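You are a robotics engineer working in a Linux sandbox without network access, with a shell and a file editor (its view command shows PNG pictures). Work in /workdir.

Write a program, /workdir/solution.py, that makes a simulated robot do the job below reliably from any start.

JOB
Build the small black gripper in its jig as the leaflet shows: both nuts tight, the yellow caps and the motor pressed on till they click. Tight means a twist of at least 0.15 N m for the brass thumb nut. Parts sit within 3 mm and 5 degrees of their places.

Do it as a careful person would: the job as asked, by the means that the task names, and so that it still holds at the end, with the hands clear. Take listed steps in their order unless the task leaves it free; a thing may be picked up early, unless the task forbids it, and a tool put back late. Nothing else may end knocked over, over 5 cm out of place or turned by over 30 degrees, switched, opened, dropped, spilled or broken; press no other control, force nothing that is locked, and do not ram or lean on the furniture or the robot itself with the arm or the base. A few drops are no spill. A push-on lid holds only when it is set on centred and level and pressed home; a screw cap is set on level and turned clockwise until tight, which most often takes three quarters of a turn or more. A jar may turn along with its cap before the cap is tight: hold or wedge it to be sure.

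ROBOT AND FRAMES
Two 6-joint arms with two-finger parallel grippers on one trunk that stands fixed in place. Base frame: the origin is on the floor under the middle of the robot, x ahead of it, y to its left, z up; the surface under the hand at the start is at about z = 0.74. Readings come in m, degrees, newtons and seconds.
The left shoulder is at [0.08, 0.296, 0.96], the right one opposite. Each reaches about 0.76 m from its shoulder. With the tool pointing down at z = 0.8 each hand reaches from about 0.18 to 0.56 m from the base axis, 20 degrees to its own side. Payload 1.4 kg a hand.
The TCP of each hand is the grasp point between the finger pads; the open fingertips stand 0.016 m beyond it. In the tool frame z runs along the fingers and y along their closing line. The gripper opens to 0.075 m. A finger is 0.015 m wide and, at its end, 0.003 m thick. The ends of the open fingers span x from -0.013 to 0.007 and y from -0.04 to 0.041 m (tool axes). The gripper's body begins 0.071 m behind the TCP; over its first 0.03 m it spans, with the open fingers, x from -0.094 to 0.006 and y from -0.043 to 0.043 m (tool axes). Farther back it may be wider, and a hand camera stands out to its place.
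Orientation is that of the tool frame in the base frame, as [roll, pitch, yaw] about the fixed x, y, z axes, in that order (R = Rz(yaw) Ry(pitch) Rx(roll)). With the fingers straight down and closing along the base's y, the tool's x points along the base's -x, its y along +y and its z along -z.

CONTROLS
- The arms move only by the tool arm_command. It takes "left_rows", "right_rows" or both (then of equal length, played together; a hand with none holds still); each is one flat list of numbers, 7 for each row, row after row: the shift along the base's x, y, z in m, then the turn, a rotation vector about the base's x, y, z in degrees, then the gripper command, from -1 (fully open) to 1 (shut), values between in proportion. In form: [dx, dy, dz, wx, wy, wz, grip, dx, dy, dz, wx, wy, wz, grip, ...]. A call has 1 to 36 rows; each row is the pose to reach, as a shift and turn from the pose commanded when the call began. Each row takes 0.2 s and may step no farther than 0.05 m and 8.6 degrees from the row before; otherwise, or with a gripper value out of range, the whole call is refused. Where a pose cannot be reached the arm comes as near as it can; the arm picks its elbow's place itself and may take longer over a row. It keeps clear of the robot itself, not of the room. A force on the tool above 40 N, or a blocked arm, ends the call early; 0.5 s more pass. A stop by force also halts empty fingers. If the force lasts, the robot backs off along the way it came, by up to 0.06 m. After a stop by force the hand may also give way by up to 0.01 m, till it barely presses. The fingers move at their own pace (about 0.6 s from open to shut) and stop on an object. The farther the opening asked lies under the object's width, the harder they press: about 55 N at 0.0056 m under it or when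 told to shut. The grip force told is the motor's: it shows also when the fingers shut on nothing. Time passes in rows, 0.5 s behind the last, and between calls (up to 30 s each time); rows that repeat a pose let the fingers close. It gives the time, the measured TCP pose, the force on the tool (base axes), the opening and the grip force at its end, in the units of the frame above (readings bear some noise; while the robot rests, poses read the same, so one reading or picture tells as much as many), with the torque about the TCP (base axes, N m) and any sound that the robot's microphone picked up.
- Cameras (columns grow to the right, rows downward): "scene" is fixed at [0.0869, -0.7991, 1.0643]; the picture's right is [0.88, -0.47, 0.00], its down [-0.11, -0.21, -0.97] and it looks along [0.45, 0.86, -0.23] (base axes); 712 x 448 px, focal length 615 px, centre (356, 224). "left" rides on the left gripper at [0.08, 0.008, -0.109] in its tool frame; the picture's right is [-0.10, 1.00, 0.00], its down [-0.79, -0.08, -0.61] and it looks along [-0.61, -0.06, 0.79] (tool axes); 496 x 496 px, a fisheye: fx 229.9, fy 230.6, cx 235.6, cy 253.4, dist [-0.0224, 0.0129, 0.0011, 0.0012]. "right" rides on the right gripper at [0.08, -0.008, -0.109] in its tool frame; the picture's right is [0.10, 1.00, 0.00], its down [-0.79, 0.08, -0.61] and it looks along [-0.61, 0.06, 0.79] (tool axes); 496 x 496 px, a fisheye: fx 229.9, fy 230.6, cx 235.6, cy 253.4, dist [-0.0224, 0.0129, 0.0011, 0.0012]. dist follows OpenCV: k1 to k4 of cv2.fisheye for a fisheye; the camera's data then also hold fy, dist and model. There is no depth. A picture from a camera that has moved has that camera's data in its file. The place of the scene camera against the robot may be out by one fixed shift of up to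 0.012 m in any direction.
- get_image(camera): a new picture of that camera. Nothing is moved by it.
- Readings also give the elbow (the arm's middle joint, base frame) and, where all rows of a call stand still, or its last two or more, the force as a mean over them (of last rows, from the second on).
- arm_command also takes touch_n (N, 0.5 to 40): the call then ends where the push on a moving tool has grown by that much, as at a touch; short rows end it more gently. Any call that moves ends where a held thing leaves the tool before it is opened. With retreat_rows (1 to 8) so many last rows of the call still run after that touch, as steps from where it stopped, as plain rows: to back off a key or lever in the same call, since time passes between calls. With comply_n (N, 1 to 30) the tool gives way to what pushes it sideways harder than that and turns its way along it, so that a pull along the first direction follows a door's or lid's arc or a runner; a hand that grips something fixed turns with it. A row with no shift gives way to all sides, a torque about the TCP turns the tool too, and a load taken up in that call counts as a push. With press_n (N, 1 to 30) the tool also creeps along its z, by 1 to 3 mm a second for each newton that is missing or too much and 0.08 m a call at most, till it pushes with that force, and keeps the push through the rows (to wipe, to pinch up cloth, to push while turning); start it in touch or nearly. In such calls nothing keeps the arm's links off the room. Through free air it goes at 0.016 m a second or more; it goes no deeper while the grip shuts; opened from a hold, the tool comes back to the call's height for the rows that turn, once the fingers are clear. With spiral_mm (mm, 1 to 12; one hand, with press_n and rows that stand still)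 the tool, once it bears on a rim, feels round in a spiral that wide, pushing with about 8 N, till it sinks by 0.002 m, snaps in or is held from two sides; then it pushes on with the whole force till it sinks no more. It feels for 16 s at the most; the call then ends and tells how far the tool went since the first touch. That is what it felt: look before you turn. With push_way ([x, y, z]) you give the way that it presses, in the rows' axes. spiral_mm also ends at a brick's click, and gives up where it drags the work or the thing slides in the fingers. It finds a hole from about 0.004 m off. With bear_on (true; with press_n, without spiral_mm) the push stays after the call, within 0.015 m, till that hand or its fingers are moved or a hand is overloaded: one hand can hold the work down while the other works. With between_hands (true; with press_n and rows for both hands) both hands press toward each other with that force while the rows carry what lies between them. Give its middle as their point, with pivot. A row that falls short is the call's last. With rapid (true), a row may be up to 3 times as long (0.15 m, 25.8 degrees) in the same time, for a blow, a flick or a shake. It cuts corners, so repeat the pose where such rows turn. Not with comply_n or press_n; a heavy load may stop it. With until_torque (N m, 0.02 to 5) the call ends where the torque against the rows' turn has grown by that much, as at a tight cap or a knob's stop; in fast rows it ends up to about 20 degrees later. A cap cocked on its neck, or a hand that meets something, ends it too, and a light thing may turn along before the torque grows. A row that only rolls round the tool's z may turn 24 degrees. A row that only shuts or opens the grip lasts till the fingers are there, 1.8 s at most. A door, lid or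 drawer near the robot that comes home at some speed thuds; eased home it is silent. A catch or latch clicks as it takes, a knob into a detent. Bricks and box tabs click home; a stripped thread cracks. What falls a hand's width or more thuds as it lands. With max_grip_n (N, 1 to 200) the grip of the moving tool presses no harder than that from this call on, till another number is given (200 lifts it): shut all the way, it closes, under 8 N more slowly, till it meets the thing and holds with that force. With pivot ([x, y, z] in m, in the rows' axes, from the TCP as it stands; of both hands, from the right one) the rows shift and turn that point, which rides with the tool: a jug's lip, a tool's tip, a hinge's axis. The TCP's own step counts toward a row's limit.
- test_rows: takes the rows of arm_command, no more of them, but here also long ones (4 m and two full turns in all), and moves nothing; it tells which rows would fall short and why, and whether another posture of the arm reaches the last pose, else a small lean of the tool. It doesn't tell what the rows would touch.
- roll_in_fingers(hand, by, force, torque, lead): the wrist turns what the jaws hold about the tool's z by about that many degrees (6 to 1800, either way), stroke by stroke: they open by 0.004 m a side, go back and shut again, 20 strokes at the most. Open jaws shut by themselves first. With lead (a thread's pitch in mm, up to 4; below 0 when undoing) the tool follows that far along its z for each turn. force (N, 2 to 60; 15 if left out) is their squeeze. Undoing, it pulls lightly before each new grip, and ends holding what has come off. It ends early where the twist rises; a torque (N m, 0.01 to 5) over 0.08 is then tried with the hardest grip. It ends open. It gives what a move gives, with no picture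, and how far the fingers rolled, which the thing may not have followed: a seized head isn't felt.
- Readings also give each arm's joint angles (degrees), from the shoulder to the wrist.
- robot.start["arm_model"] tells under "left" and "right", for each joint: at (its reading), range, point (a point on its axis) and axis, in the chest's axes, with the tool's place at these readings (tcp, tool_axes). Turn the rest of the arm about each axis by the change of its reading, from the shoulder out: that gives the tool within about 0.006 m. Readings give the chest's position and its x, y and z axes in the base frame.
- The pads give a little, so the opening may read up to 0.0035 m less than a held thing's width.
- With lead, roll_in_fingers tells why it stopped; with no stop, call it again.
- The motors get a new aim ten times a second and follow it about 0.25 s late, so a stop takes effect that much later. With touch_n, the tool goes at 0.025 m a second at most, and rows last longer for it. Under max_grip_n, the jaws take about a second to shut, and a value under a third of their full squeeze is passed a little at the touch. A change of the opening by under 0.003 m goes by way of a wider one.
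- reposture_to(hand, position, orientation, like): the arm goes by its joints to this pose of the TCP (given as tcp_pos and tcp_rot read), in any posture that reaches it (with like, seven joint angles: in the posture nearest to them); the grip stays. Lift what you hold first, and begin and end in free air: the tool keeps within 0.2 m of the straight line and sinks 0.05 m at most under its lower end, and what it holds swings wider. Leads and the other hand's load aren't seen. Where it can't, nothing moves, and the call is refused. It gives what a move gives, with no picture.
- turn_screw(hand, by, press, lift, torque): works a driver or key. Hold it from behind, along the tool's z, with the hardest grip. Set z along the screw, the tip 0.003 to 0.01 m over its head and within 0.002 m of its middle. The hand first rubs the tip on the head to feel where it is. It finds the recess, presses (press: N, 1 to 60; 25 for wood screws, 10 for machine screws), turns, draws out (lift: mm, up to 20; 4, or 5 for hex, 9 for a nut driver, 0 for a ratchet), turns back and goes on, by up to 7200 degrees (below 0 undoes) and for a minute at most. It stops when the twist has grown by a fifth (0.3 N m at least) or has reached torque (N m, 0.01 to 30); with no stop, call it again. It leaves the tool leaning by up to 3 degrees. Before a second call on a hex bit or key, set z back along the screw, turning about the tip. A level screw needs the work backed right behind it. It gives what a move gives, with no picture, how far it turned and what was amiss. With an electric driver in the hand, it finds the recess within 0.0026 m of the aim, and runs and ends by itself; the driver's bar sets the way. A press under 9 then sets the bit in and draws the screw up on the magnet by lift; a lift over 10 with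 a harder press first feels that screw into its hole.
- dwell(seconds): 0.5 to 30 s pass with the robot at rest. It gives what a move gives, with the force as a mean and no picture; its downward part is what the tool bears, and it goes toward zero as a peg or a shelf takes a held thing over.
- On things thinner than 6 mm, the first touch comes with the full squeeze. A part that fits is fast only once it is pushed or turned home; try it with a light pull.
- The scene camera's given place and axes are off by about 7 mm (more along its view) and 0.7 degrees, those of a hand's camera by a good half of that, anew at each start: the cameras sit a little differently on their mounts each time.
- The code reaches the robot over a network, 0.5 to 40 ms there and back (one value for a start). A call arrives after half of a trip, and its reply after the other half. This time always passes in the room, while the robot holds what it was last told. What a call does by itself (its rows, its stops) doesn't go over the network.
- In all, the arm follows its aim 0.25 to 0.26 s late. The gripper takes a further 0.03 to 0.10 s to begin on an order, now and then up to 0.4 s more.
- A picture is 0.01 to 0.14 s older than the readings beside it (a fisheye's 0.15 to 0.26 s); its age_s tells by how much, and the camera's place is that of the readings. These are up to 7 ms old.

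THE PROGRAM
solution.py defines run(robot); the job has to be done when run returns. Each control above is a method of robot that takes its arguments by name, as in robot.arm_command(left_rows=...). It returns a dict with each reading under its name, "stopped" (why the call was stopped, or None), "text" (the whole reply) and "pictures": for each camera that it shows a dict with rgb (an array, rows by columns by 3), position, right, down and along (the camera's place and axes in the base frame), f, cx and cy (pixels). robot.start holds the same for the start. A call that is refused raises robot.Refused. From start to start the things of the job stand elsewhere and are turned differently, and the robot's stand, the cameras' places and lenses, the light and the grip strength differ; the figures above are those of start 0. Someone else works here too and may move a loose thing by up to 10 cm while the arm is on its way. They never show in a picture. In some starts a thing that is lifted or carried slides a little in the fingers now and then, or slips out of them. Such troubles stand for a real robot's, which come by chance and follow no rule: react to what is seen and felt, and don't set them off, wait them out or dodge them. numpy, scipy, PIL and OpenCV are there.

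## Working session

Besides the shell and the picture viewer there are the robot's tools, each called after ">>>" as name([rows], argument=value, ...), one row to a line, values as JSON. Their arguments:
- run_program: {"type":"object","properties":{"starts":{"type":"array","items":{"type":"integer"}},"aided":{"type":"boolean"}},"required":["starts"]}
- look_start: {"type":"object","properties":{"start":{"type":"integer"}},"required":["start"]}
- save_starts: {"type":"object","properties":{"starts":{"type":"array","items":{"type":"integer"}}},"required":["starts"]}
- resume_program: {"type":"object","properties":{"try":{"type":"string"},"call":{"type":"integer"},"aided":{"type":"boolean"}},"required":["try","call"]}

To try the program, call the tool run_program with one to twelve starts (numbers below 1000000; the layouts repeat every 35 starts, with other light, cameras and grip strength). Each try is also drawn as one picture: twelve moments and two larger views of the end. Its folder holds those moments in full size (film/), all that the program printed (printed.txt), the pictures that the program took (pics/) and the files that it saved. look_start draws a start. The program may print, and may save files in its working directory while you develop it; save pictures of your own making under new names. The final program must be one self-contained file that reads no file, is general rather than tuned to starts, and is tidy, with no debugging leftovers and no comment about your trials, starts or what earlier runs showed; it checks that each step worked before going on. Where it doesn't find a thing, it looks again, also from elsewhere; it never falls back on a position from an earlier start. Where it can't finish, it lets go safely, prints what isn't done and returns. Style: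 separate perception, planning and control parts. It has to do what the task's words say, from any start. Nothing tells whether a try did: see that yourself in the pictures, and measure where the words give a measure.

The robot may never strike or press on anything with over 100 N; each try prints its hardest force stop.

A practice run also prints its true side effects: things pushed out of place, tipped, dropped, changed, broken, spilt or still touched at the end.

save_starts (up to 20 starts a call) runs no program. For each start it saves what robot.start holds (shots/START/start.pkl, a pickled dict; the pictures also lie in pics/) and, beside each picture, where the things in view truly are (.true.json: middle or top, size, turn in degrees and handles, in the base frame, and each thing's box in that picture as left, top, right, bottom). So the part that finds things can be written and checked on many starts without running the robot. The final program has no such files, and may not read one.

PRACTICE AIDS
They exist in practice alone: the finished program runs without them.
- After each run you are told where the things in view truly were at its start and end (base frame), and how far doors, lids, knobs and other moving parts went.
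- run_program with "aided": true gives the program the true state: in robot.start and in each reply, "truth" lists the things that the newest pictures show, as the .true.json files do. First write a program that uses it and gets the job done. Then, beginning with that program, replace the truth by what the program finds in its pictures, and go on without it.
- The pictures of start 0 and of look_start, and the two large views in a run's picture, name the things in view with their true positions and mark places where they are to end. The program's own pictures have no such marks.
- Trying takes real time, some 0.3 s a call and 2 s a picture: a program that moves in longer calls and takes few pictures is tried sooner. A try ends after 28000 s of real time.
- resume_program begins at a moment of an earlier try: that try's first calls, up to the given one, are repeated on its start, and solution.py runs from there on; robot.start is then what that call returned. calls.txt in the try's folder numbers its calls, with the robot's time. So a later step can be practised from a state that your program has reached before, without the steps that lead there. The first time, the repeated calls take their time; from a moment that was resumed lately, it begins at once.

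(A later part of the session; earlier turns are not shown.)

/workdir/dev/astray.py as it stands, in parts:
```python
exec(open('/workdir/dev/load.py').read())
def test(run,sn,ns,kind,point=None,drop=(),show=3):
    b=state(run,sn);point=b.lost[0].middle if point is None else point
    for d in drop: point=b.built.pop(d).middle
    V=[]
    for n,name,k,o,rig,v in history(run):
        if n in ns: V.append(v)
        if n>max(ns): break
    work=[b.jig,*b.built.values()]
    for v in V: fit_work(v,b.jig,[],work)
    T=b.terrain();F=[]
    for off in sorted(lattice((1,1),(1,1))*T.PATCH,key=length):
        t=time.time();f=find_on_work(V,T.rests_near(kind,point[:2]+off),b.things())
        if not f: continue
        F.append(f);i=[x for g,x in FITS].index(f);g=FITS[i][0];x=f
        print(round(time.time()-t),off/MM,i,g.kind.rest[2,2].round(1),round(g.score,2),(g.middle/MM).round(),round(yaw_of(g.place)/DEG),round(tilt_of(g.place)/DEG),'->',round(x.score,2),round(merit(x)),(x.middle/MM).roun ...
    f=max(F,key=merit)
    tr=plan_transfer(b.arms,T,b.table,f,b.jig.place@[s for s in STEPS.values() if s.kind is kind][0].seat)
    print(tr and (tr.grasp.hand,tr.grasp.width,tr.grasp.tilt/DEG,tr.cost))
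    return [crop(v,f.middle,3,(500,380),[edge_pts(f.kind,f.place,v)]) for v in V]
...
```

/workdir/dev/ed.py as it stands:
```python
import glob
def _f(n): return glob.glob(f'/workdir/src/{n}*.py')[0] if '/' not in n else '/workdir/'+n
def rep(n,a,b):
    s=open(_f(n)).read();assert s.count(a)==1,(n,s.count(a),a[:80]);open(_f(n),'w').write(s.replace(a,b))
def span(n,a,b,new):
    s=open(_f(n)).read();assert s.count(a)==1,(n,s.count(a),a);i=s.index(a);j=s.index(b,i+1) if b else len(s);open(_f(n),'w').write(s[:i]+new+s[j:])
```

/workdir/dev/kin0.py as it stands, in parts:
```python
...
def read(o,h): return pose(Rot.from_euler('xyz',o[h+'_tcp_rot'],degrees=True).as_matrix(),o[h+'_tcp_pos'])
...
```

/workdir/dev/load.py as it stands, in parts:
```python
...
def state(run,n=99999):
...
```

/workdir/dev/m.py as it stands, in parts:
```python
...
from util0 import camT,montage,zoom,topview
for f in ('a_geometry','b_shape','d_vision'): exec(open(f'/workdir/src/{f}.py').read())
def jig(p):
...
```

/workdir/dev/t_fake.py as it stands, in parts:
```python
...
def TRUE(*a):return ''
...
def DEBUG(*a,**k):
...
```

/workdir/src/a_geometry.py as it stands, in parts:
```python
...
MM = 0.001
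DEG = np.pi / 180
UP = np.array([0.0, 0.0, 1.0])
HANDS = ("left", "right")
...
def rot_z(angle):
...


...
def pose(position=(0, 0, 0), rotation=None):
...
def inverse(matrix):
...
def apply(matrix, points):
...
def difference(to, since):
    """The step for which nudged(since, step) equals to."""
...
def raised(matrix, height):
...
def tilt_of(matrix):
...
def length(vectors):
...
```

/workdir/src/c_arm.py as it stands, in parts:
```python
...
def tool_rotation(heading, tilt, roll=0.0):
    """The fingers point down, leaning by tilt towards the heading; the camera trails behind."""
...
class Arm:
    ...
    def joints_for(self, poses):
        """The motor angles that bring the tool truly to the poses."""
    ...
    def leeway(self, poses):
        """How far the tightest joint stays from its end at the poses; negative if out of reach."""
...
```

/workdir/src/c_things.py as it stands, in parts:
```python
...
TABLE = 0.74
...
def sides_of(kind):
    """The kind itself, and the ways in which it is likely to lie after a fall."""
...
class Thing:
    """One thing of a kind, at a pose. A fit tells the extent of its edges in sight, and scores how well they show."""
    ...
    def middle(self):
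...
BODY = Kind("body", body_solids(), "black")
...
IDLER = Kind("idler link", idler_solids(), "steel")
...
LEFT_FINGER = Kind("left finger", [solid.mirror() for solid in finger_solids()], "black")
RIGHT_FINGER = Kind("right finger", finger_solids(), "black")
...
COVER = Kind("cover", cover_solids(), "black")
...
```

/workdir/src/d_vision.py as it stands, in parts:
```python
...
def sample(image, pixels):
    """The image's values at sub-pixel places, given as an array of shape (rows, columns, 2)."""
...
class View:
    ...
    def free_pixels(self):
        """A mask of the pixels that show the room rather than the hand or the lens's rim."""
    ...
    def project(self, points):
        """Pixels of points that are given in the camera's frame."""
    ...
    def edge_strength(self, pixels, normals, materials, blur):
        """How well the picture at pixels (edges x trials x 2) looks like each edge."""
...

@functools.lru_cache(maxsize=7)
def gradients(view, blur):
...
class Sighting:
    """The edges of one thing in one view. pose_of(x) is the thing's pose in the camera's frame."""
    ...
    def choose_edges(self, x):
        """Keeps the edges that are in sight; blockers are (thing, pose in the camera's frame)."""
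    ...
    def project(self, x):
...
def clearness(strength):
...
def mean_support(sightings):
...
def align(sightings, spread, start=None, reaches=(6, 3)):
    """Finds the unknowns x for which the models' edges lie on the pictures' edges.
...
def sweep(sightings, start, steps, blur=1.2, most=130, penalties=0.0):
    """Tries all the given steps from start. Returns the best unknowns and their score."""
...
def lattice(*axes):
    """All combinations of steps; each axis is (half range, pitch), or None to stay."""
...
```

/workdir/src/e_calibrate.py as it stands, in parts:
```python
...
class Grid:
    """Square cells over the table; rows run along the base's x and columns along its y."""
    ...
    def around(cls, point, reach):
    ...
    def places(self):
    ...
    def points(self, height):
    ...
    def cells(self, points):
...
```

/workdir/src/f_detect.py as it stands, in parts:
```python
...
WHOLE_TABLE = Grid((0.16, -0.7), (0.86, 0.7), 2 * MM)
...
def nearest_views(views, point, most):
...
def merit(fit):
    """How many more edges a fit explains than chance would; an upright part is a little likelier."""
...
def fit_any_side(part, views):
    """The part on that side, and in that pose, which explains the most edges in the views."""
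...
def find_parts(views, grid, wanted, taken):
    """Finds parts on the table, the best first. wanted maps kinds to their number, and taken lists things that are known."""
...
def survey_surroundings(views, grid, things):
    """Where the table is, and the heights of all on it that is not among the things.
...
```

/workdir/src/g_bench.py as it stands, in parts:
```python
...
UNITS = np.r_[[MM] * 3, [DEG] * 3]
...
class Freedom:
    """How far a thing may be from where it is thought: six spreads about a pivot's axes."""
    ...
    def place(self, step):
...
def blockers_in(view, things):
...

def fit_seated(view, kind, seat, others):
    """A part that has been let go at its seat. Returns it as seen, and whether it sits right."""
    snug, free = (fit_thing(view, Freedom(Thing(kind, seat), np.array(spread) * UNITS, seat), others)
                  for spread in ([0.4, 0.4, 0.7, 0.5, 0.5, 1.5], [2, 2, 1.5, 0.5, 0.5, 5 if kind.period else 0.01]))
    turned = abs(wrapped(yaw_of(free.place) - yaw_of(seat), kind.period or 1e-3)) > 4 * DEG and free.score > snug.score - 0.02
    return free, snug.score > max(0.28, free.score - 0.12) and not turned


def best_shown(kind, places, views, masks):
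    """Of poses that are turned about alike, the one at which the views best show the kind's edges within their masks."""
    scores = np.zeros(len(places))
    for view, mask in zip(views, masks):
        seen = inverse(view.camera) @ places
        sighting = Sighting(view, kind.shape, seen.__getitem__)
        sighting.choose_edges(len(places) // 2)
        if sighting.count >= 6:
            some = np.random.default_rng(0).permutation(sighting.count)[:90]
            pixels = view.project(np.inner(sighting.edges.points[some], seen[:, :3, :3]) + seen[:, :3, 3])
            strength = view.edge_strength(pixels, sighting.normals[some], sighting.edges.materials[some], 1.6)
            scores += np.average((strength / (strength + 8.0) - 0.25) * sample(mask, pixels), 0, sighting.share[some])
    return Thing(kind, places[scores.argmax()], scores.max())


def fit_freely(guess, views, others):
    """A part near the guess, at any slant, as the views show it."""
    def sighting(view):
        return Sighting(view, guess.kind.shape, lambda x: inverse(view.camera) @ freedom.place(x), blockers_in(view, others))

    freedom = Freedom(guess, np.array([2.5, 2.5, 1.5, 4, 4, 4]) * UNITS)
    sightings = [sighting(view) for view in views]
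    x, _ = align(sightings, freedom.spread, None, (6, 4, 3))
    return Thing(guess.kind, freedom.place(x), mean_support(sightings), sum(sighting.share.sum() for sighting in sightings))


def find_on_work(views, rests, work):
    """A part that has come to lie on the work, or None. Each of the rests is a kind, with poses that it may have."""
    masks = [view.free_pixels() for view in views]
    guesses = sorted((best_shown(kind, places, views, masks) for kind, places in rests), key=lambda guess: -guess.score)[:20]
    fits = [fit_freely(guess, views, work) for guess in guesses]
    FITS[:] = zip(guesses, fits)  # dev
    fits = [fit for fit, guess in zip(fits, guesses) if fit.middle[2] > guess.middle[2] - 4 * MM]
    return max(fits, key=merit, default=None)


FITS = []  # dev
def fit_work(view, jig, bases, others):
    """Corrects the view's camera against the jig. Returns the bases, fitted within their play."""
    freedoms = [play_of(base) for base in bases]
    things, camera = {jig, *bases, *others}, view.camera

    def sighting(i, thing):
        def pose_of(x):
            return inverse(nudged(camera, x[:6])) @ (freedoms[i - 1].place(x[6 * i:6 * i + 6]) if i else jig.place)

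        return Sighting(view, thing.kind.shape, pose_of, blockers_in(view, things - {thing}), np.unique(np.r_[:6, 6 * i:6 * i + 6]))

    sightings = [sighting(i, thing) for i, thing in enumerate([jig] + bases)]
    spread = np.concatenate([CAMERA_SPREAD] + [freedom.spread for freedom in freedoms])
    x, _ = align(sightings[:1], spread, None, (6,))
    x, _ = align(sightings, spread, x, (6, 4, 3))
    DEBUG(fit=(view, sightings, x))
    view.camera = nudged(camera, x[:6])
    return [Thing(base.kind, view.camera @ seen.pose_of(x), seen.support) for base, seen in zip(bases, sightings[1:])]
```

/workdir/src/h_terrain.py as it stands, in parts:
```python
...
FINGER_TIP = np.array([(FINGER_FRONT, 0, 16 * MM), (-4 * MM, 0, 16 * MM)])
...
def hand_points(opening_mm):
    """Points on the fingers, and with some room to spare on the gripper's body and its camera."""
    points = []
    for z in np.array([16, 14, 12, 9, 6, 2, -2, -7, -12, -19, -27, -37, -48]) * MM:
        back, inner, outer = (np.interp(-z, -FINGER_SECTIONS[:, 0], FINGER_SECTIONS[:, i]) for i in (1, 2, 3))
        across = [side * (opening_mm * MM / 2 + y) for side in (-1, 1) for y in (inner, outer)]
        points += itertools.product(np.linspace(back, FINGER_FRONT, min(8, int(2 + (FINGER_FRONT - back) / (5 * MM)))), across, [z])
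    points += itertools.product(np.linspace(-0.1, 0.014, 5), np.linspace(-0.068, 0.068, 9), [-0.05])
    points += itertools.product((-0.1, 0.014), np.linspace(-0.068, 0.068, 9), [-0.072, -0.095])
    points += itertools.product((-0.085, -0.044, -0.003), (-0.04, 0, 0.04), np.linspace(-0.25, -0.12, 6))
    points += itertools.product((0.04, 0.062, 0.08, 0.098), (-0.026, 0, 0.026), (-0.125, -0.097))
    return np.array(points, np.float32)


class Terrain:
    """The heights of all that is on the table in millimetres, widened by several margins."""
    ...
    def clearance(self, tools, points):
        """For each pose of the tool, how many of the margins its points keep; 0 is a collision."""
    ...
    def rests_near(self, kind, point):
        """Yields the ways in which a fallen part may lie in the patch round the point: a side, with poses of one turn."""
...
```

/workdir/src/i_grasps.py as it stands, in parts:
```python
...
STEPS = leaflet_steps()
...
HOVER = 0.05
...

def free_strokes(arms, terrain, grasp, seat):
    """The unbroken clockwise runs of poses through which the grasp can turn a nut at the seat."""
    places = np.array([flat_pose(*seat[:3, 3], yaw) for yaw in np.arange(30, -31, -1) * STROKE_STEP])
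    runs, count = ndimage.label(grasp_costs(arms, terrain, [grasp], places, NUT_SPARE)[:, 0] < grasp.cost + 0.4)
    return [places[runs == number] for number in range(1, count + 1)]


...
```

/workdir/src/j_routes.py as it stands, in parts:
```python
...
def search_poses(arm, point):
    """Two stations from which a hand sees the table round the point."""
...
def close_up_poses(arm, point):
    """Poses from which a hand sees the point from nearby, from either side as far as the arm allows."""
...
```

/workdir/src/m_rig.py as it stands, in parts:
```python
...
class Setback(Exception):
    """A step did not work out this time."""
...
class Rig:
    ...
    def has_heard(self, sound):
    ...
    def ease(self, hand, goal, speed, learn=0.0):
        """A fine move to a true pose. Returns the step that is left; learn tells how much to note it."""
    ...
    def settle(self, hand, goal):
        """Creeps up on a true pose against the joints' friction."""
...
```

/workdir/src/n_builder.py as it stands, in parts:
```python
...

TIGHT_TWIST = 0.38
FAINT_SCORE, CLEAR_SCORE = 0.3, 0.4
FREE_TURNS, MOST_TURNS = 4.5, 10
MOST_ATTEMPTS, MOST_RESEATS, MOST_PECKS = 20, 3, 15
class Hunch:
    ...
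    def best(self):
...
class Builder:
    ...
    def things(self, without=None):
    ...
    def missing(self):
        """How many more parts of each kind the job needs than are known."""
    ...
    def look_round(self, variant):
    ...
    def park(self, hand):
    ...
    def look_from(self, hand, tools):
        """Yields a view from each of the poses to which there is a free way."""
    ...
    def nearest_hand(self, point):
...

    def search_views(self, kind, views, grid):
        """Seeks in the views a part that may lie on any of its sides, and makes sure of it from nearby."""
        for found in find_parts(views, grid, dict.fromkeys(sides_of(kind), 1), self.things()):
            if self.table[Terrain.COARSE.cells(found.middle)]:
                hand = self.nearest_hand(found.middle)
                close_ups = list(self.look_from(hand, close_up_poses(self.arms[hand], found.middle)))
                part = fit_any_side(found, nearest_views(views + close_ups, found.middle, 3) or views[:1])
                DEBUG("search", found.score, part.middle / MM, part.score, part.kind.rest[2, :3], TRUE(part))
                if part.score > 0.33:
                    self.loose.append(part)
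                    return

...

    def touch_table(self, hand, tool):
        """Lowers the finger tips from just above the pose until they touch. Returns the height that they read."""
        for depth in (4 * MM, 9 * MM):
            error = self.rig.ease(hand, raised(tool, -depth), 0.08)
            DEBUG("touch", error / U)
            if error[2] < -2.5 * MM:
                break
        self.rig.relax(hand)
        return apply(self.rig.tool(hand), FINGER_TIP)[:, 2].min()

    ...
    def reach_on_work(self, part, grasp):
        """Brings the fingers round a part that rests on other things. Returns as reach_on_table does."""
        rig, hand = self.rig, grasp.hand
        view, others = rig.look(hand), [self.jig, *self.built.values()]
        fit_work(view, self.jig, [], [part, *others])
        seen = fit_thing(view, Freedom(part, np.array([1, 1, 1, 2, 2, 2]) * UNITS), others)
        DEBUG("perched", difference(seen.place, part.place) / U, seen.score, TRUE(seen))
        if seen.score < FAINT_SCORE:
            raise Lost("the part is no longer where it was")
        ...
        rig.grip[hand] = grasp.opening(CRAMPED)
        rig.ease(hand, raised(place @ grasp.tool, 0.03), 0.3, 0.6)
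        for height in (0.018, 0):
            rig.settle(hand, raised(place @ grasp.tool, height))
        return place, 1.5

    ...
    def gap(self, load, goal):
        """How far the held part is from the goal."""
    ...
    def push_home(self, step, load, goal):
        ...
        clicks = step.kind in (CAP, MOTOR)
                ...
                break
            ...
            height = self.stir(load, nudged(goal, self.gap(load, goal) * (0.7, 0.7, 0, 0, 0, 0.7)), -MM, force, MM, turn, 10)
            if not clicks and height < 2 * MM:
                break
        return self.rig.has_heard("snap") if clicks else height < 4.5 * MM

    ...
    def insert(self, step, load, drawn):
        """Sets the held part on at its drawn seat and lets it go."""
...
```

View /tmp/a.png

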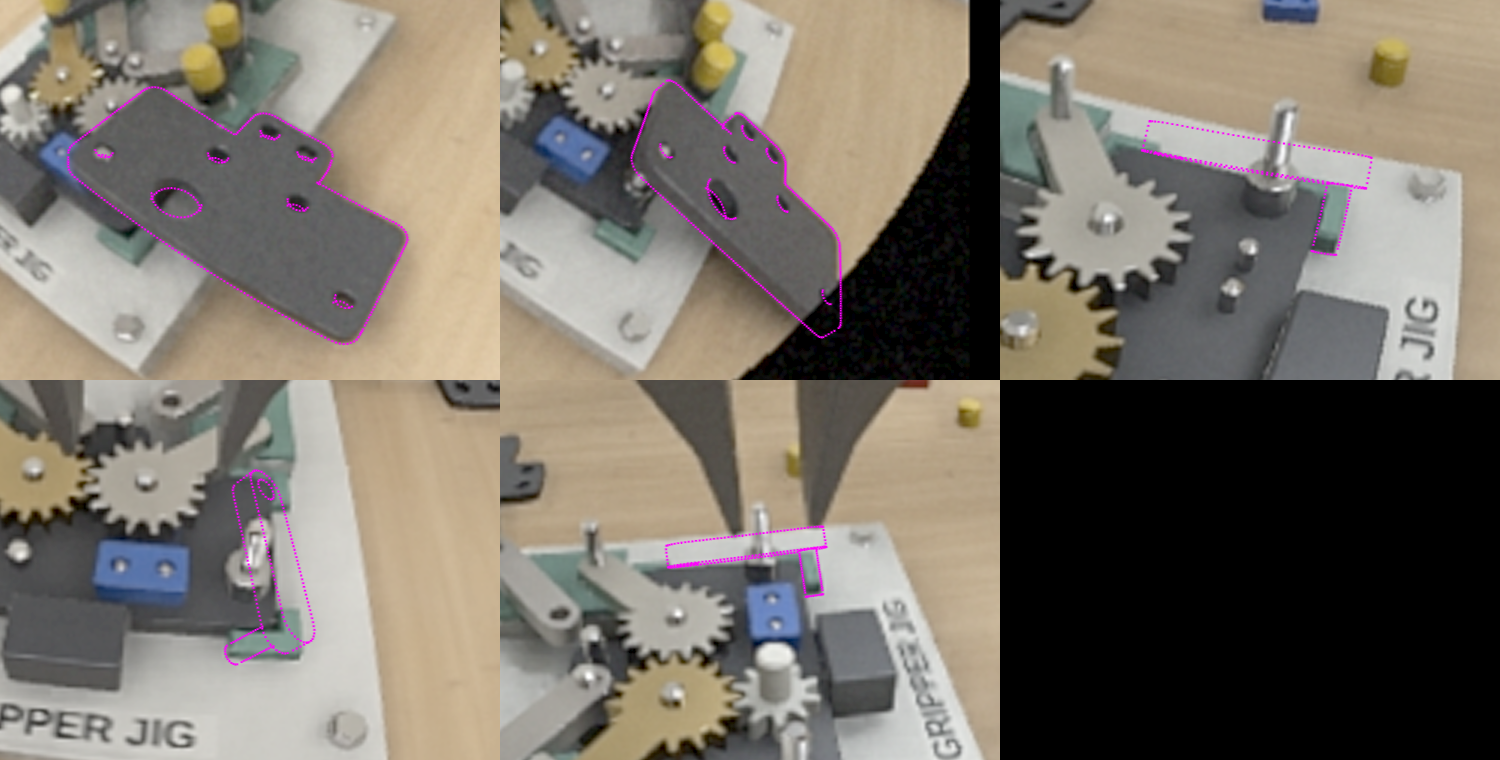

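```bash
cd /workdir && cat > /tmp/e1.py <<'E'
import sys;sys.path.insert(0,'/workdir/dev')
from ed import *
span('g_bench','def best_shown','def fit_freely','''def unexplained(view, things):
    """A mask of the pixels that show neither the hand nor an edge of one of the things."""
    mask = view.free_pixels()
    for thing in things:
        sighting = Sighting(view, thing.kind.shape, inverse(view.camera).dot, blockers_in(view, set(things) - {thing}))
        sighting.choose_edges(thing.place)
        columns, rows = sighting.pixels.round().astype(int).T
        mask[rows, columns] = 0
    return cv2.erode(mask, np.ones((5, 5)))


def best_shown(kind, places, masks, blur):
    """Of poses that are turned about alike, the one whose edges show best. masks maps views to the pixels that count."""
    scores = np.zeros(len(places))
    for view, mask in masks.items():
        seen = inverse(view.camera) @ places
        sighting = Sighting(view, kind.shape, inverse(view.camera).dot)
        sighting.choose_edges(places[len(places) // 2])
        if sighting.count >= 6:
            some = np.random.default_rng(0).permutation(sighting.count)[:120]
            pixels = view.project(np.inner(sighting.edges.points[some], seen[:, :3, :3]) + seen[:, :3, 3])
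            strength = view.edge_strength(pixels, sighting.normals[some], sighting.edges.materials[some], blur)
            scores += np.average((clearness(strength) - BIAS) * sample(mask, pixels), 0, sighting.share[some]) * sighting.share.sum()
    return Thing(kind, places[scores.argmax()], scores.max())


BIAS = 0.3
''')
span('g_bench','def find_on_work','FITS = []','''def find_on_work(views, rests, things):
    """A part that has come to lie on other things, or None. Each of the rests is a kind, with poses that it may have."""
    masks = {view: unexplained(view, things) for view in views}
    guesses = sorted((best_shown(kind, places, masks, 1.3) for kind, places in rests), key=lambda guess: -guess.score)[:25]
    fits = [fit_freely(guess, views, things) for guess in guesses]
    FITS[:] = zip(guesses, fits)  # dev
    for fit in fits: fit.ev = best_shown(fit.kind, fit.place[None], masks, 0.6).score  # dev
    fits = [fit for fit, guess in zip(fits, guesses) if fit.middle[2] > guess.middle[2] - 4 * MM]
    return max(fits, key=lambda fit: best_shown(fit.kind, fit.place[None], masks, 0.6).score, default=None)


''')
rep('dev/astray.py',"round(merit(x)),","round(merit(x)),round(x.ev),")
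rep('dev/astray.py',"key=merit","key=lambda f:f.ev")
E
python /tmp/e1.py;python dev/astray.py
```

```text
9 [0. 0.] 4 1.0 17.79 [548. -85. 765.] -95 27 -> 0.22 -37 28 [544. -90. 765.] -94 29
10 [-88.   0.] 5 1.0 1.05 [493. -46. 775.] -100 33 -> 0.18 -68 4 [492. -46. 774.] -99 47
9 [  0. -88.] 3 1.0 24.15 [544. -93. 763.] -91 27 -> 0.31 -9 47 [539. -92. 767.] -85 28
9 [ 0. 88.] 11 -1.0 4.72 [496.  10. 778.] 90 33 -> 0.19 -52 3 [497.   9. 776.] 90 42
9 [88.  0.] 0 1.0 10.5 [639.   1. 794.] 99 0 -> 0.25 -21 3 [640.   5. 793.] 94 3
7 [-88. -88.] 2 1.0 0.0 [ 394. -174.  743.] 90 0 -> 0.0 -1 0 [ 394. -174.  743.] 90 0
9 [-88.  88.] 16 -1.0 -2.76 [483.  33. 765.] -100 16 -> 0.18 -40 4 [480.  30. 766.] -98 18
9 [ 88. -88.] 17 -1.0 -21.32 [586. -92. 766.] 9 33 -> 0.12 -39 -12 [586. -89. 767.] 12 33
8 [88. 88.] 9 1.0 11.69 [656.   5. 791.] -117 22 -> 0.19 -28 16 [661.   4. 796.] -113 20
('right', 0.034, np.float64(29.999999999999996), np.float64(3.7310548658023275))
7 [0. 0.] 3 1.0 69.89 [541. -69. 770.] -47 0 -> 0.73 109 75 [539. -65. 772.] -50 6
6 [-88.   0.] 4 -0.9 67.75 [418. -19. 762.] -106 0 -> 0.44 30 90 [418. -17. 759.] -105 9
6 [  0. -88.] 20 1.0 27.69 [ 570. -137.  751.] 83 0 -> 0.38 7 30 [ 574. -137.  751.] 90 16
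6 [ 0. 88.] 17 0.0 40.28 [488.  31. 756.] -72 0 -> 0.23 -33 27 [488.  31. 757.] -69 4
6 [88.  0.] 7 1.0 29.7 [575. -81. 765.] -152 14 -> 0.34 0 20 [574. -80. 765.] -152 13
6 [-88. -88.] 0 1.0 21.2 [440. -95. 761.] 10 0 -> 0.35 3 12 [441. -92. 761.] 11 5
5 [-88.  88.] 0 1.0 73.53 [414.  -4. 761.] -79 0 -> 0.33 -5 56 [415.  -3. 760.] -82 5
6 [ 88. -88.] 14 0.0 31.27 [ 655. -128.  746.] 154 0 -> 0.24 -15 38 [ 664. -133.  748.] 151 14
6 [88. 88.] 5 0.0 14.48 [586.  26. 756.] 173 0 -> 0.37 5 9 [588.  26. 753.] 168 28
None
```

View /tmp/a.png

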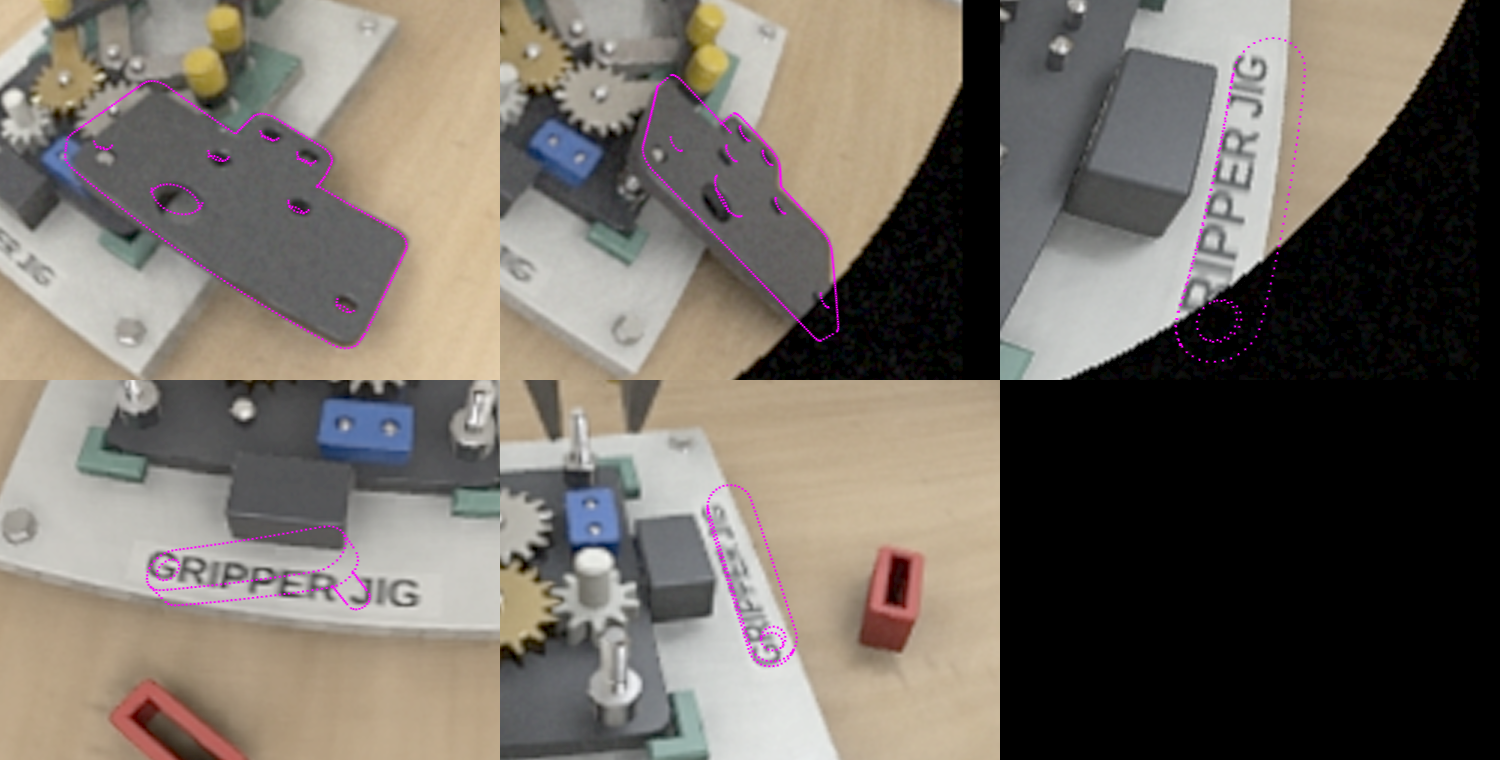

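```bash
cd /workdir && cat > /tmp/e1.py <<'E'
import sys;sys.path.insert(0,'/workdir/dev')
from ed import *
span('g_bench','def best_shown','def fit_work','''def best_shown(kind, places, masks):
    """Of poses that are turned about alike, the one whose edges show best. masks maps views to the pixels that count."""
    scores = np.zeros(len(places))
    for view, mask in masks.items():
        seen = inverse(view.camera) @ places
        sighting = Sighting(view, kind.shape, inverse(view.camera).dot)
        sighting.choose_edges(places[len(places) // 2])
        if sighting.count >= 6:
            some = np.random.default_rng(0).permutation(sighting.count)[:120]
            pixels = view.project(np.inner(sighting.edges.points[some], seen[:, :3, :3]) + seen[:, :3, 3])
            strength = view.edge_strength(pixels, sighting.normals[some], sighting.edges.materials[some], 1.3)
            scores += np.average((clearness(strength) - 0.25) * sample(mask, pixels), 0, sighting.share[some]) * sighting.share.sum()
    return Thing(kind, places[scores.argmax()], scores.max())


def fit_freely(guess, views, others):
    """A part near the guess, at any slant, as the views show it."""
    def sighting(view):
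        return Sighting(view, guess.kind.shape, lambda x: inverse(view.camera) @ freedom.place(x), blockers_in(view, others))

    freedom, x = Freedom(guess, np.array([2, 2, 2, 4, 4, 4]) * UNITS), np.zeros(6)
    sightings = [sighting(view) for view in views]
    steps = np.random.default_rng(0).normal(size=(1000, 6)) * freedom.spread
    for scale, blur in ((1, 1.3), (0.6, 1.3), (0.3, 0.6)):
        x, _ = sweep(sightings, x, scale * steps, blur)
    x, _ = align(sightings, freedom.spread, x, (4, 3))
    return Thing(guess.kind, freedom.place(x), mean_support(sightings), sum(sighting.share.sum() for sighting in sightings))


def find_on_work(views, rests, things):
    """A part that has come to lie on other things, or None. Each of the rests is a kind, with poses that it may have."""
    masks = {view: unexplained(view, things) for view in views}
    guesses = sorted((best_shown(kind, places, masks) for kind, places in rests), key=lambda guess: -guess.score)[:12]
    fits = [fit_freely(guess, views, things) for guess in guesses]
    FITS[:] = zip(guesses, fits)  # dev
    return max((fit for fit, guess in zip(fits, guesses) if fit.middle[2] > guess.middle[2] - 5 * MM), key=merit, default=None)


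FITS = []  # dev
''')
rep('dev/astray.py',"round(merit(x)),round(x.ev),","round(merit(x)),")
rep('dev/astray.py',"key=lambda f:f.ev","key=merit")
rep('d_vision','maxsize=7','maxsize=10')
E
python /tmp/e1.py;python dev/astray.py
```

```text
8 [0. 0.] 4 1.0 26.32 [548. -85. 765.] -95 27 -> 0.43 28 [540. -91. 762.] -85 23
8 [-88.   0.] 6 -1.0 6.3 [483. -10. 769.] -77 0 -> 0.22 -37 [493. -10. 768.] -76 7
7 [  0. -88.] 2 1.0 33.04 [544. -93. 763.] -95 27 -> 0.43 28 [540. -91. 762.] -85 23
7 [ 0. 88.] 4 -1.0 10.65 [498.   4. 779.] -91 29 -> 0.21 -40 [501.  -3. 782.] -96 33
7 [88.  0.] 0 1.0 16.94 [639.   1. 794.] 99 0 -> 0.27 -15 [640.  -5. 797.] 108 7
7 [-88. -88.] 5 -1.0 1.66 [ 416. -173.  752.] -37 10 -> 0.16 -11 [ 416. -173.  751.] -34 7
8 [-88.  88.] 2 1.0 6.97 [494.  26. 769.] -73 16 -> 0.21 -34 [492.  25. 764.] -70 20
8 [ 88. -88.] 5 -1.0 -11.89 [579. -82. 772.] -144 36 -> 0.13 -43 [581. -83. 773.] -144 36
8 [88. 88.] 10 1.0 15.7 [656.   5. 791.] -117 22 -> 0.31 -6 [657.   4. 795.] -117 28
('right', 0.034, np.float64(29.999999999999996), np.float64(3.6707864559067374))
7 [0. 0.] 4 1.0 76.82 [541. -69. 770.] -47 0 -> 0.73 110 [539. -65. 772.] -50 6
6 [-88.   0.] 0 1.0 95.18 [422. -16. 761.] -89 0 -> 0.48 46 [420. -16. 757.] -90 18
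6 [  0. -88.] 2 1.0 39.99 [575. -96. 765.] 156 14 -> 0.46 23 [574. -95. 767.] 158 14
7 [ 0. 88.] 6 0.0 63.46 [483.  45. 757.] 87 18 -> 0.3 -15 [485.  47. 762.] 92 28
6 [88.  0.] 11 0.0 34.34 [593. -80. 756.] -43 0 -> 0.4 7 [593. -76. 753.] -30 14
6 [-88. -88.] 4 1.0 28.36 [440. -95. 761.] 10 0 -> 0.37 7 [440. -91. 761.] 12 7
6 [-88.  88.] 4 0.0 74.59 [423. -11. 756.] -4 0 -> 0.42 19 [420. -15. 754.] -1 8
6 [ 88. -88.] 6 0.0 42.02 [ 659. -132.  746.] 125 0 -> 0.27 -11 [ 664. -133.  748.] 130 20
6 [88. 88.] 8 0.0 22.77 [586.  26. 756.] 173 0 -> 0.39 8 [589.  23. 752.] 176 28
('left', 0.013000000000000001, np.float64(24.0), np.float64(4.785247227643467))
```

View /tmp/a.png

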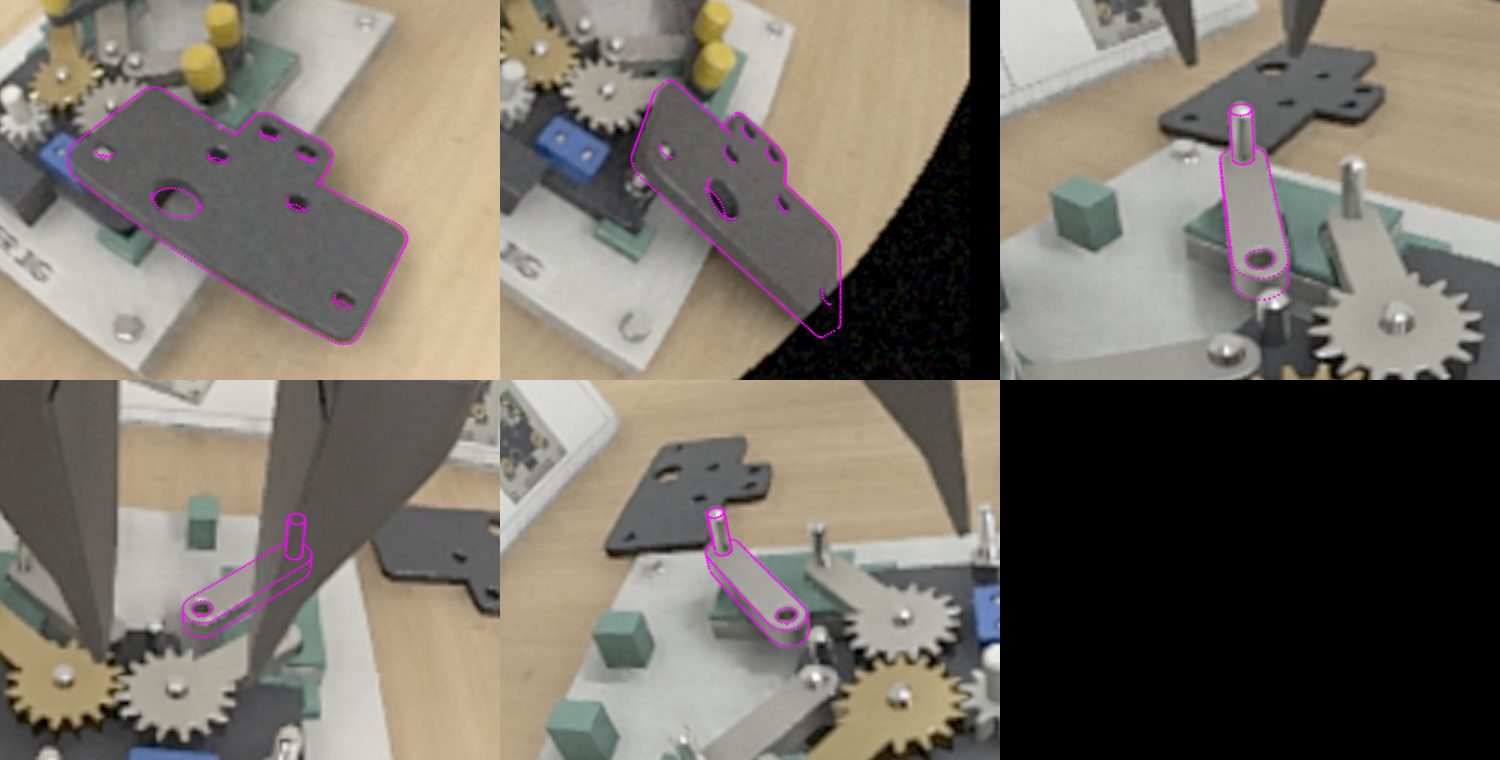

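```bash
cd /workdir && grep -h " search " runs/02[6-9]*/log.txt runs/03*/log.txt | awk '{for(i=1;i<=NF;i++) if($i ~ /\]$/){printf "%s ", $(i+1); break}}'; echo; cat > /tmp/e1.py <<'E'
import sys;sys.path.insert(0,'/workdir/dev')
from ed import *
rep('g_bench','''    return free, snug.score > max(0.28, free.score - 0.12) and not turned''','''    return free, snug.score > max(least_score(kind), free.score - 0.12) and not turned''')
rep('g_bench','''def fit_seated(''','''def least_score(kind):
    """How well a part has to show on the work to be believed. The black ones hardly stand out from each other."""
    return 0.28 if kind.upright in (BODY, COVER, LEFT_FINGER, RIGHT_FINGER) else 0.4


def fit_seated(''')
span('n_builder','    def search_views','    def touch_table','''    def close_ups(self, point):
        hand = self.nearest_hand(point)
        return list(self.look_from(hand, close_up_poses(self.arms[hand], point)))

    def seek_on_table(self, kind, views, grid):
        """Yields the parts of the kind that the views show on any of their sides, each made sure of from nearby."""
        for found in find_parts(views, grid, dict.fromkeys(sides_of(kind), 1), self.things()):
            if self.table[Terrain.COARSE.cells(found.middle)]:
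                part = fit_any_side(found, nearest_views(views + self.close_ups(found.middle), found.middle, 3) or views[:1])
                DEBUG("search", found.score, part.middle / MM, part.score, part.kind.rest[2, :3], TRUE(part))
                if part.score > 0.33:
                    yield part

    def seek_on_work(self, kind):
        """Yields the part of the kind that lies on the work, if one shows there."""
        terrain, things = self.terrain(), self.things()
        views = [view for hand, arm in self.arms.items() for view in self.look_from(hand, search_poses(arm, self.jig.middle))]
        for view in views:
            fit_work(view, self.jig, [], things)
        seats = [(kind, (self.jig.place @ step.seat)[None]) for step in STEPS.values() if step.kind is kind and step.label not in self.built]
        patches = [terrain.rests_near(kind, self.jig.middle[:2] + Terrain.PATCH * steps) for steps in lattice((1, 1), (1, 1))]
        found = max((fit for rests in [seats] + patches for fit in fits_on_work(views, rests, things)), key=merit, default=None)
        if found:
            close_ups = self.close_ups(found.middle)
            for view in close_ups:
                fit_work(view, self.jig, [], things + [found])
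            part = fit_freely(found, close_ups + views, things)
            DEBUG("onwork", found.score, part.middle / MM, part.score, part.kind.rest[2, :3], tilt_of(part.place) / DEG, TRUE(part))
            if part.score > least_score(kind):
                yield part

    def search_near(self, part):
        """Looks for a lost part on the table round the place where it last was."""
        hand = self.nearest_hand(part.middle)
        views = list(self.look_from(hand, search_poses(self.arms[hand], part.middle)))
        for found in self.seek_on_table(part.kind.upright, views, Grid.around(part.middle, 0.2)):
            if found.score > 0.48:
                self.loose.append(found)
                return

    def search_table(self, variant, kind):
        """Looks for all loose parts anew, and with special care for one of the kind."""
        for hand in HANDS:
            self.park(hand)
        views, self.loose = self.look_round(variant), []
        self.loose = [part for part in find_parts(views, WHOLE_TABLE, self.missing(), self.things())
                      if part.kind is not kind or part.score > FAINT_SCORE]
        if self.missing()[kind]:
            self.loose += sorted([*self.seek_on_table(kind, views, WHOLE_TABLE), *self.seek_on_work(kind)], key=merit)[-1:]
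        self.table, self.surroundings = survey_surroundings(views, Terrain.COARSE, self.things())
        DEBUG("NOTE", "resurvey", len(self.missing()))

''')
span('g_bench','def find_on_work','FITS = []','''def fits_on_work(views, rests, things):
    """Yields likely fits of a part that lies on other things. Each of the rests is a kind, with poses that it may have."""
    masks = {view: unexplained(view, things) for view in views}
    for guess in sorted((best_shown(kind, places, masks) for kind, places in rests), key=lambda guess: -guess.score)[:12]:
        fit = fit_freely(guess, views, things)
        FITS.append((guess, fit))  # dev
        if fit.score > least_score(fit.kind) and fit.middle[2] > guess.middle[2] - 5 * MM:
            yield fit


''')
E
python /tmp/e1.py; sed -n 20,66p src/c_things.py
```

```text
                                                   0.69 0.60 0.59 0.60 0.67 0.64 0.59 0.57 0.64 0.75 0.53 0.55 0.67 0.76 0.48 0.31 0.30 0.51 0.75 0.64 0.74 
                        [6.5, 6.5, 6.5, 0, 6.5, 6.5, 0, 6.5])


def jig_solids():
    def slot(centre, start, end):
        bend = arc(centre, 7.4, LINK_ANGLE + 90, LINK_ANGLE - 90, 20)
        run_out = [point + LINK_ARM * (at - point[axis]) / LINK_ARM[axis]
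                   for point, (axis, at) in ((bend[0], start), (bend[-1], end))]
        return np.vstack([run_out[0], bend, run_out[1]])

    rest = np.vstack([slot(GEAR_PIN + LINK_ARM, (0, 29), (1, 19.3)), (64, 19.3), (64, 66.2), (29, 66.2),
                      slot(IDLER_PIN + LINK_ARM, (0, 29), (0, 29))])
    return [Solid("plate", -JIG_PLATE / MM, 0, box(-84.2, -79.3, 84.2, 115), spacing=3)] + both_sides([
        Solid("green", 0, 4.9, [(42, -47.8), (62, -47.8), (62, -33.9), (55.8, -33.9), (55.8, -41.5), (42, -41.5)]),
        Solid("green", 0, 4.9, [(42, 14), (55.8, 14), (55.8, 4.3), (62, 4.3), (62, 20.2), (42, 20.2)]),
        Solid("green", 0, 15.4, box(15.2, 88.3, 26.8, 103.9)),
        Solid(None, 0, 8, box(29, 19.3, 64, 66.2)),
        Solid("green", 8, 10, rest)])


def body_solids():
    return [Solid("black", 0, 8, PLATE_OUTLINE), Solid("black", 0, 16, box(-14.5, -60, 14.5, -41)),
            pin(PINION_PIN, 5.5, 8, 14.5), pin(SENSOR_SEAT - (6, 0), 4, 8, 14), pin(SENSOR_SEAT + (6, 0), 4, 8, 14),
            *both_sides([pin(GEAR_PIN, 6, 8, 20.5), pin(IDLER_PIN, 6, 8, 20.5),
                         pin(STUD, 11.6, 8, 16.5), pin(STUD, 5.4, 16.5, 34)])]


def idler_solids():
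    outline = np.vstack([arc((0, 0), 6.5, 90, 270), arc((42, 0), 6.5, -90, 90)])
    return [Solid("metal", 0, 7, outline, [circle((0, 0), 6.7)]), pin((42, 0), 6, 7, 23)]


def gear_link_solids():
    gear = teeth(16, 13.5, 17.5, 3.0, 1.4, 17.0)
    gear = gear[(gear[:, 0] < 0) | (abs(gear[:, 1]) > 7)]
    outline = np.vstack([gear, (12, -6.5), arc((42, 0), 6.5, -90, 90), (12, 6.5)])
    return [Solid("metal", 0, 7, outline, [circle((0, 0), 6.7)]), pin((42, 0), 6, 7, 23)]


def finger_solids():
    spine = np.array([(0, 0), IDLER_PIN - GEAR_PIN, (FINGER_TAB[0], 52), (FINGER_TAB[0], 75.5)])
    ways = unit(np.diff(spine, axis=0))
    angles, normals = np.arctan2(ways[:, 1], ways[:, 0]) / DEG, ways[:, ::-1] * (1, -1)
    widths = np.array([7.5, 7.0, 6.9])
    mitres = np.array([np.linalg.solve(normals[i:i + 2], widths[i:i + 2]) for i in (0, 1)])
    outline = np.vstack([arc(spine[0], widths[0], angles[0] + 90, angles[0] + 270), spine[1:3] + mitres,
                         arc(spine[3], widths[2], angles[2] - 90, angles[2] + 90), (spine[1:3] - mitres)[::-1]])
```

```bash
cd /workdir && cat > /tmp/e1.py <<'E'
import sys;sys.path.insert(0,'/workdir/dev')
from ed import *
rep('n_builder','''        """Looks for a lost part on the table round the place where it last was."""
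        hand = self.nearest_hand(part.middle)
        views = list(self.look_from(hand, search_poses(self.arms[hand], part.middle)))
        for found in self.seek_on_table(part.kind.upright, views, Grid.around(part.middle, 0.2)):
            if found.score > 0.48:
                self.loose.append(found)
                return
''','''        """Looks for a lost part round the place where it last was, and then everywhere."""
        hand, kind = self.nearest_hand(part.middle), part.kind.upright
        views = list(self.look_from(hand, search_poses(self.arms[hand], part.middle)))
        for found in self.seek_on_table(kind, views, Grid.around(part.middle, 0.2)):
            if found.score > 0.48:
                self.loose.append(found)
                return
        self.search_table(0, kind)
''')
rep('n_builder','if part.score > least_score(kind):\n                yield','if part.score > 1.2 * least_score(kind):\n                yield')
rep('n_builder','''        rig.ease(hand, raised(place @ grasp.tool, 0.03), 0.3, 0.6)
        for height in (0.018, 0):
            rig.settle(hand, raised(place @ grasp.tool, height))''','''        rig.ease(hand, place @ raised(grasp.tool, 0.03), 0.3, 0.6)
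        for height in (0.018, 0):
            rig.settle(hand, place @ raised(grasp.tool, height))''')
rep('n_builder','''            if not clicks and height < 2 * MM:
                break
''','''            if length(self.gap(load, goal)[:2]) > MOST_DRIFT and not self.rig.has_heard("snap"):
                raise Setback("the part has gone down beside its pins")
            if not clicks and height < 2 * MM:
                break
''')
rep('n_builder','TIGHT_TWIST = 0.38\n','TIGHT_TWIST = 0.38\nMOST_DRIFT = 4.7 * MM\n')
rep('h_terrain','''    points += itertools.product(np.linspace(-0.1, 0.014, 5), np.linspace(-0.068, 0.068, 9), [-0.05])
    points += itertools.product((-0.1, 0.014), np.linspace(-0.068, 0.068, 9), [-0.072, -0.095])
''','''    across, half_width = np.linspace(-1, 1, 9), opening_mm * MM / 2 + 0.031
    points += itertools.product(np.linspace(-0.1, 0.014, 5), across * half_width, [-0.05])
    points += itertools.product(np.linspace(-0.1, 0.014, 5), across * max(half_width, 0.048), [-0.072, -0.095])
''')
rep('i_grasps','''def free_strokes(''','''class Shove:
    """A push with the shut fingers: the part, the hand, the tool's pose at the start, and the way that it goes."""

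    def __init__(self, part, hand, start, way):
        self.part, self.hand, self.start, self.way = part, hand, start, way


def shoves_of(part, arm):
    """Yields the pushes on a part that the arm can make. The hand is rolled on its side, which lets it lean and reach farther."""
    outline = apply(part.place, part.kind.shape.sole)
    middle = np.r_[outline.mean(0)[:2], TABLE + 3 * MM]
    for direction, side, slant, tilt in itertools.product(np.arange(0, 360, 10) * DEG, (-1, 1), (90, 110), (20, 45, 52, 58)):
        ahead = rot_z(direction)[:, 0]
        turn = tool_rotation(direction - side * slant * DEG, tilt * DEG) @ rot_z(side * np.pi / 2)
        along, aside, _ = ((outline - middle) @ rot_z(direction)).T
        behind = along[abs(aside) < 5 * MM].min(initial=0)
        for run_up, distance in itertools.product((0.015, 0.03), (0.03, 0.06)):
            start, way = pose(middle + (behind - run_up) * ahead - turn @ FINGER_TIP[0], turn), (run_up + distance) * ahead
            if arm.leeway(np.array([pose(shift + lift * UP) @ start for shift in (0, way) for lift in (0, HOVER)])).min() > 4 * DEG:
                yield Shove(part, arm.hand, start, way), pose(distance * ahead) @ part.place


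def plan_shove(arms, terrain, with_part, table, part):
    """The push that brings a part nearest to an arm, for one that no grasp reaches; None if there is none."""
    def distance(place):
        return min(length((apply(place, part.kind.shape.middle) - arm.base)[:2]) for arm in arms.values())

    room, shares = terrain.room(table), np.linspace(0, 1, 10)
    for shove, place in sorted((pair for arm in arms.values() for pair in shoves_of(part, arm)), key=lambda pair: distance(pair[1])):
        tools = np.array([pose(share * shove.way) @ shove.start for share in shares])
        track = apply(part.place, part.kind.shape.sole) + shares[3:, None, None] * difference(place, part.place)[:3]
        if with_part.clearance(tools[:1], hand_points(0))[0] > 2 and terrain.clearance(tools, hand_points(0)).min() > 1 \\
                and room[terrain.COARSE.cells(track)].min() > 0:
            return shove
    return None


def free_strokes(''')
E
python /tmp/e1.py; cat > /tmp/v2.py <<'E'
exec(open('/workdir/dev/load.py').read())
b=state('032_start32');p=[t for t in b.loose if t.kind is IDLER][0]
t=time.time();s=plan_shove(b.arms,b.terrain(p),b.terrain(),b.table,p);print(time.time()-t,[len(list(shoves_of(p,a))) for a in b.arms.values()])
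if s: print(s.hand,s.start[:3,3]/MM,s.way/MM,180-tilt_of(s.start)/DEG,b.arms[s.hand].joints_for(s.start)/DEG)
T=b.terrain();im=cv2.applyColorMap(np.clip(T.heights*6.,0,255).astype('u1'),cv2.COLORMAP_VIRIDIS)
if s:
  for w,c in((0,(0,0,255)),(1,(255,255,255))): im[T.GRID.cells(apply(pose(w*s.way)@s.start,hand_points(0)))]=c
cv2.imwrite('/tmp/a.png',cv2.resize(im[300:750,550:1000][::-1,::-1],None,fx=1.6,fy=1.6))
E
python /tmp/v2.py
```

```text
0.6418740749359131 [78, 74]
left [730.62  52.67 752.85] [-25.65 -70.48   0.  ] 52.0 [-17.57  87.94  31.03   7.77   4.62 -89.85]
```

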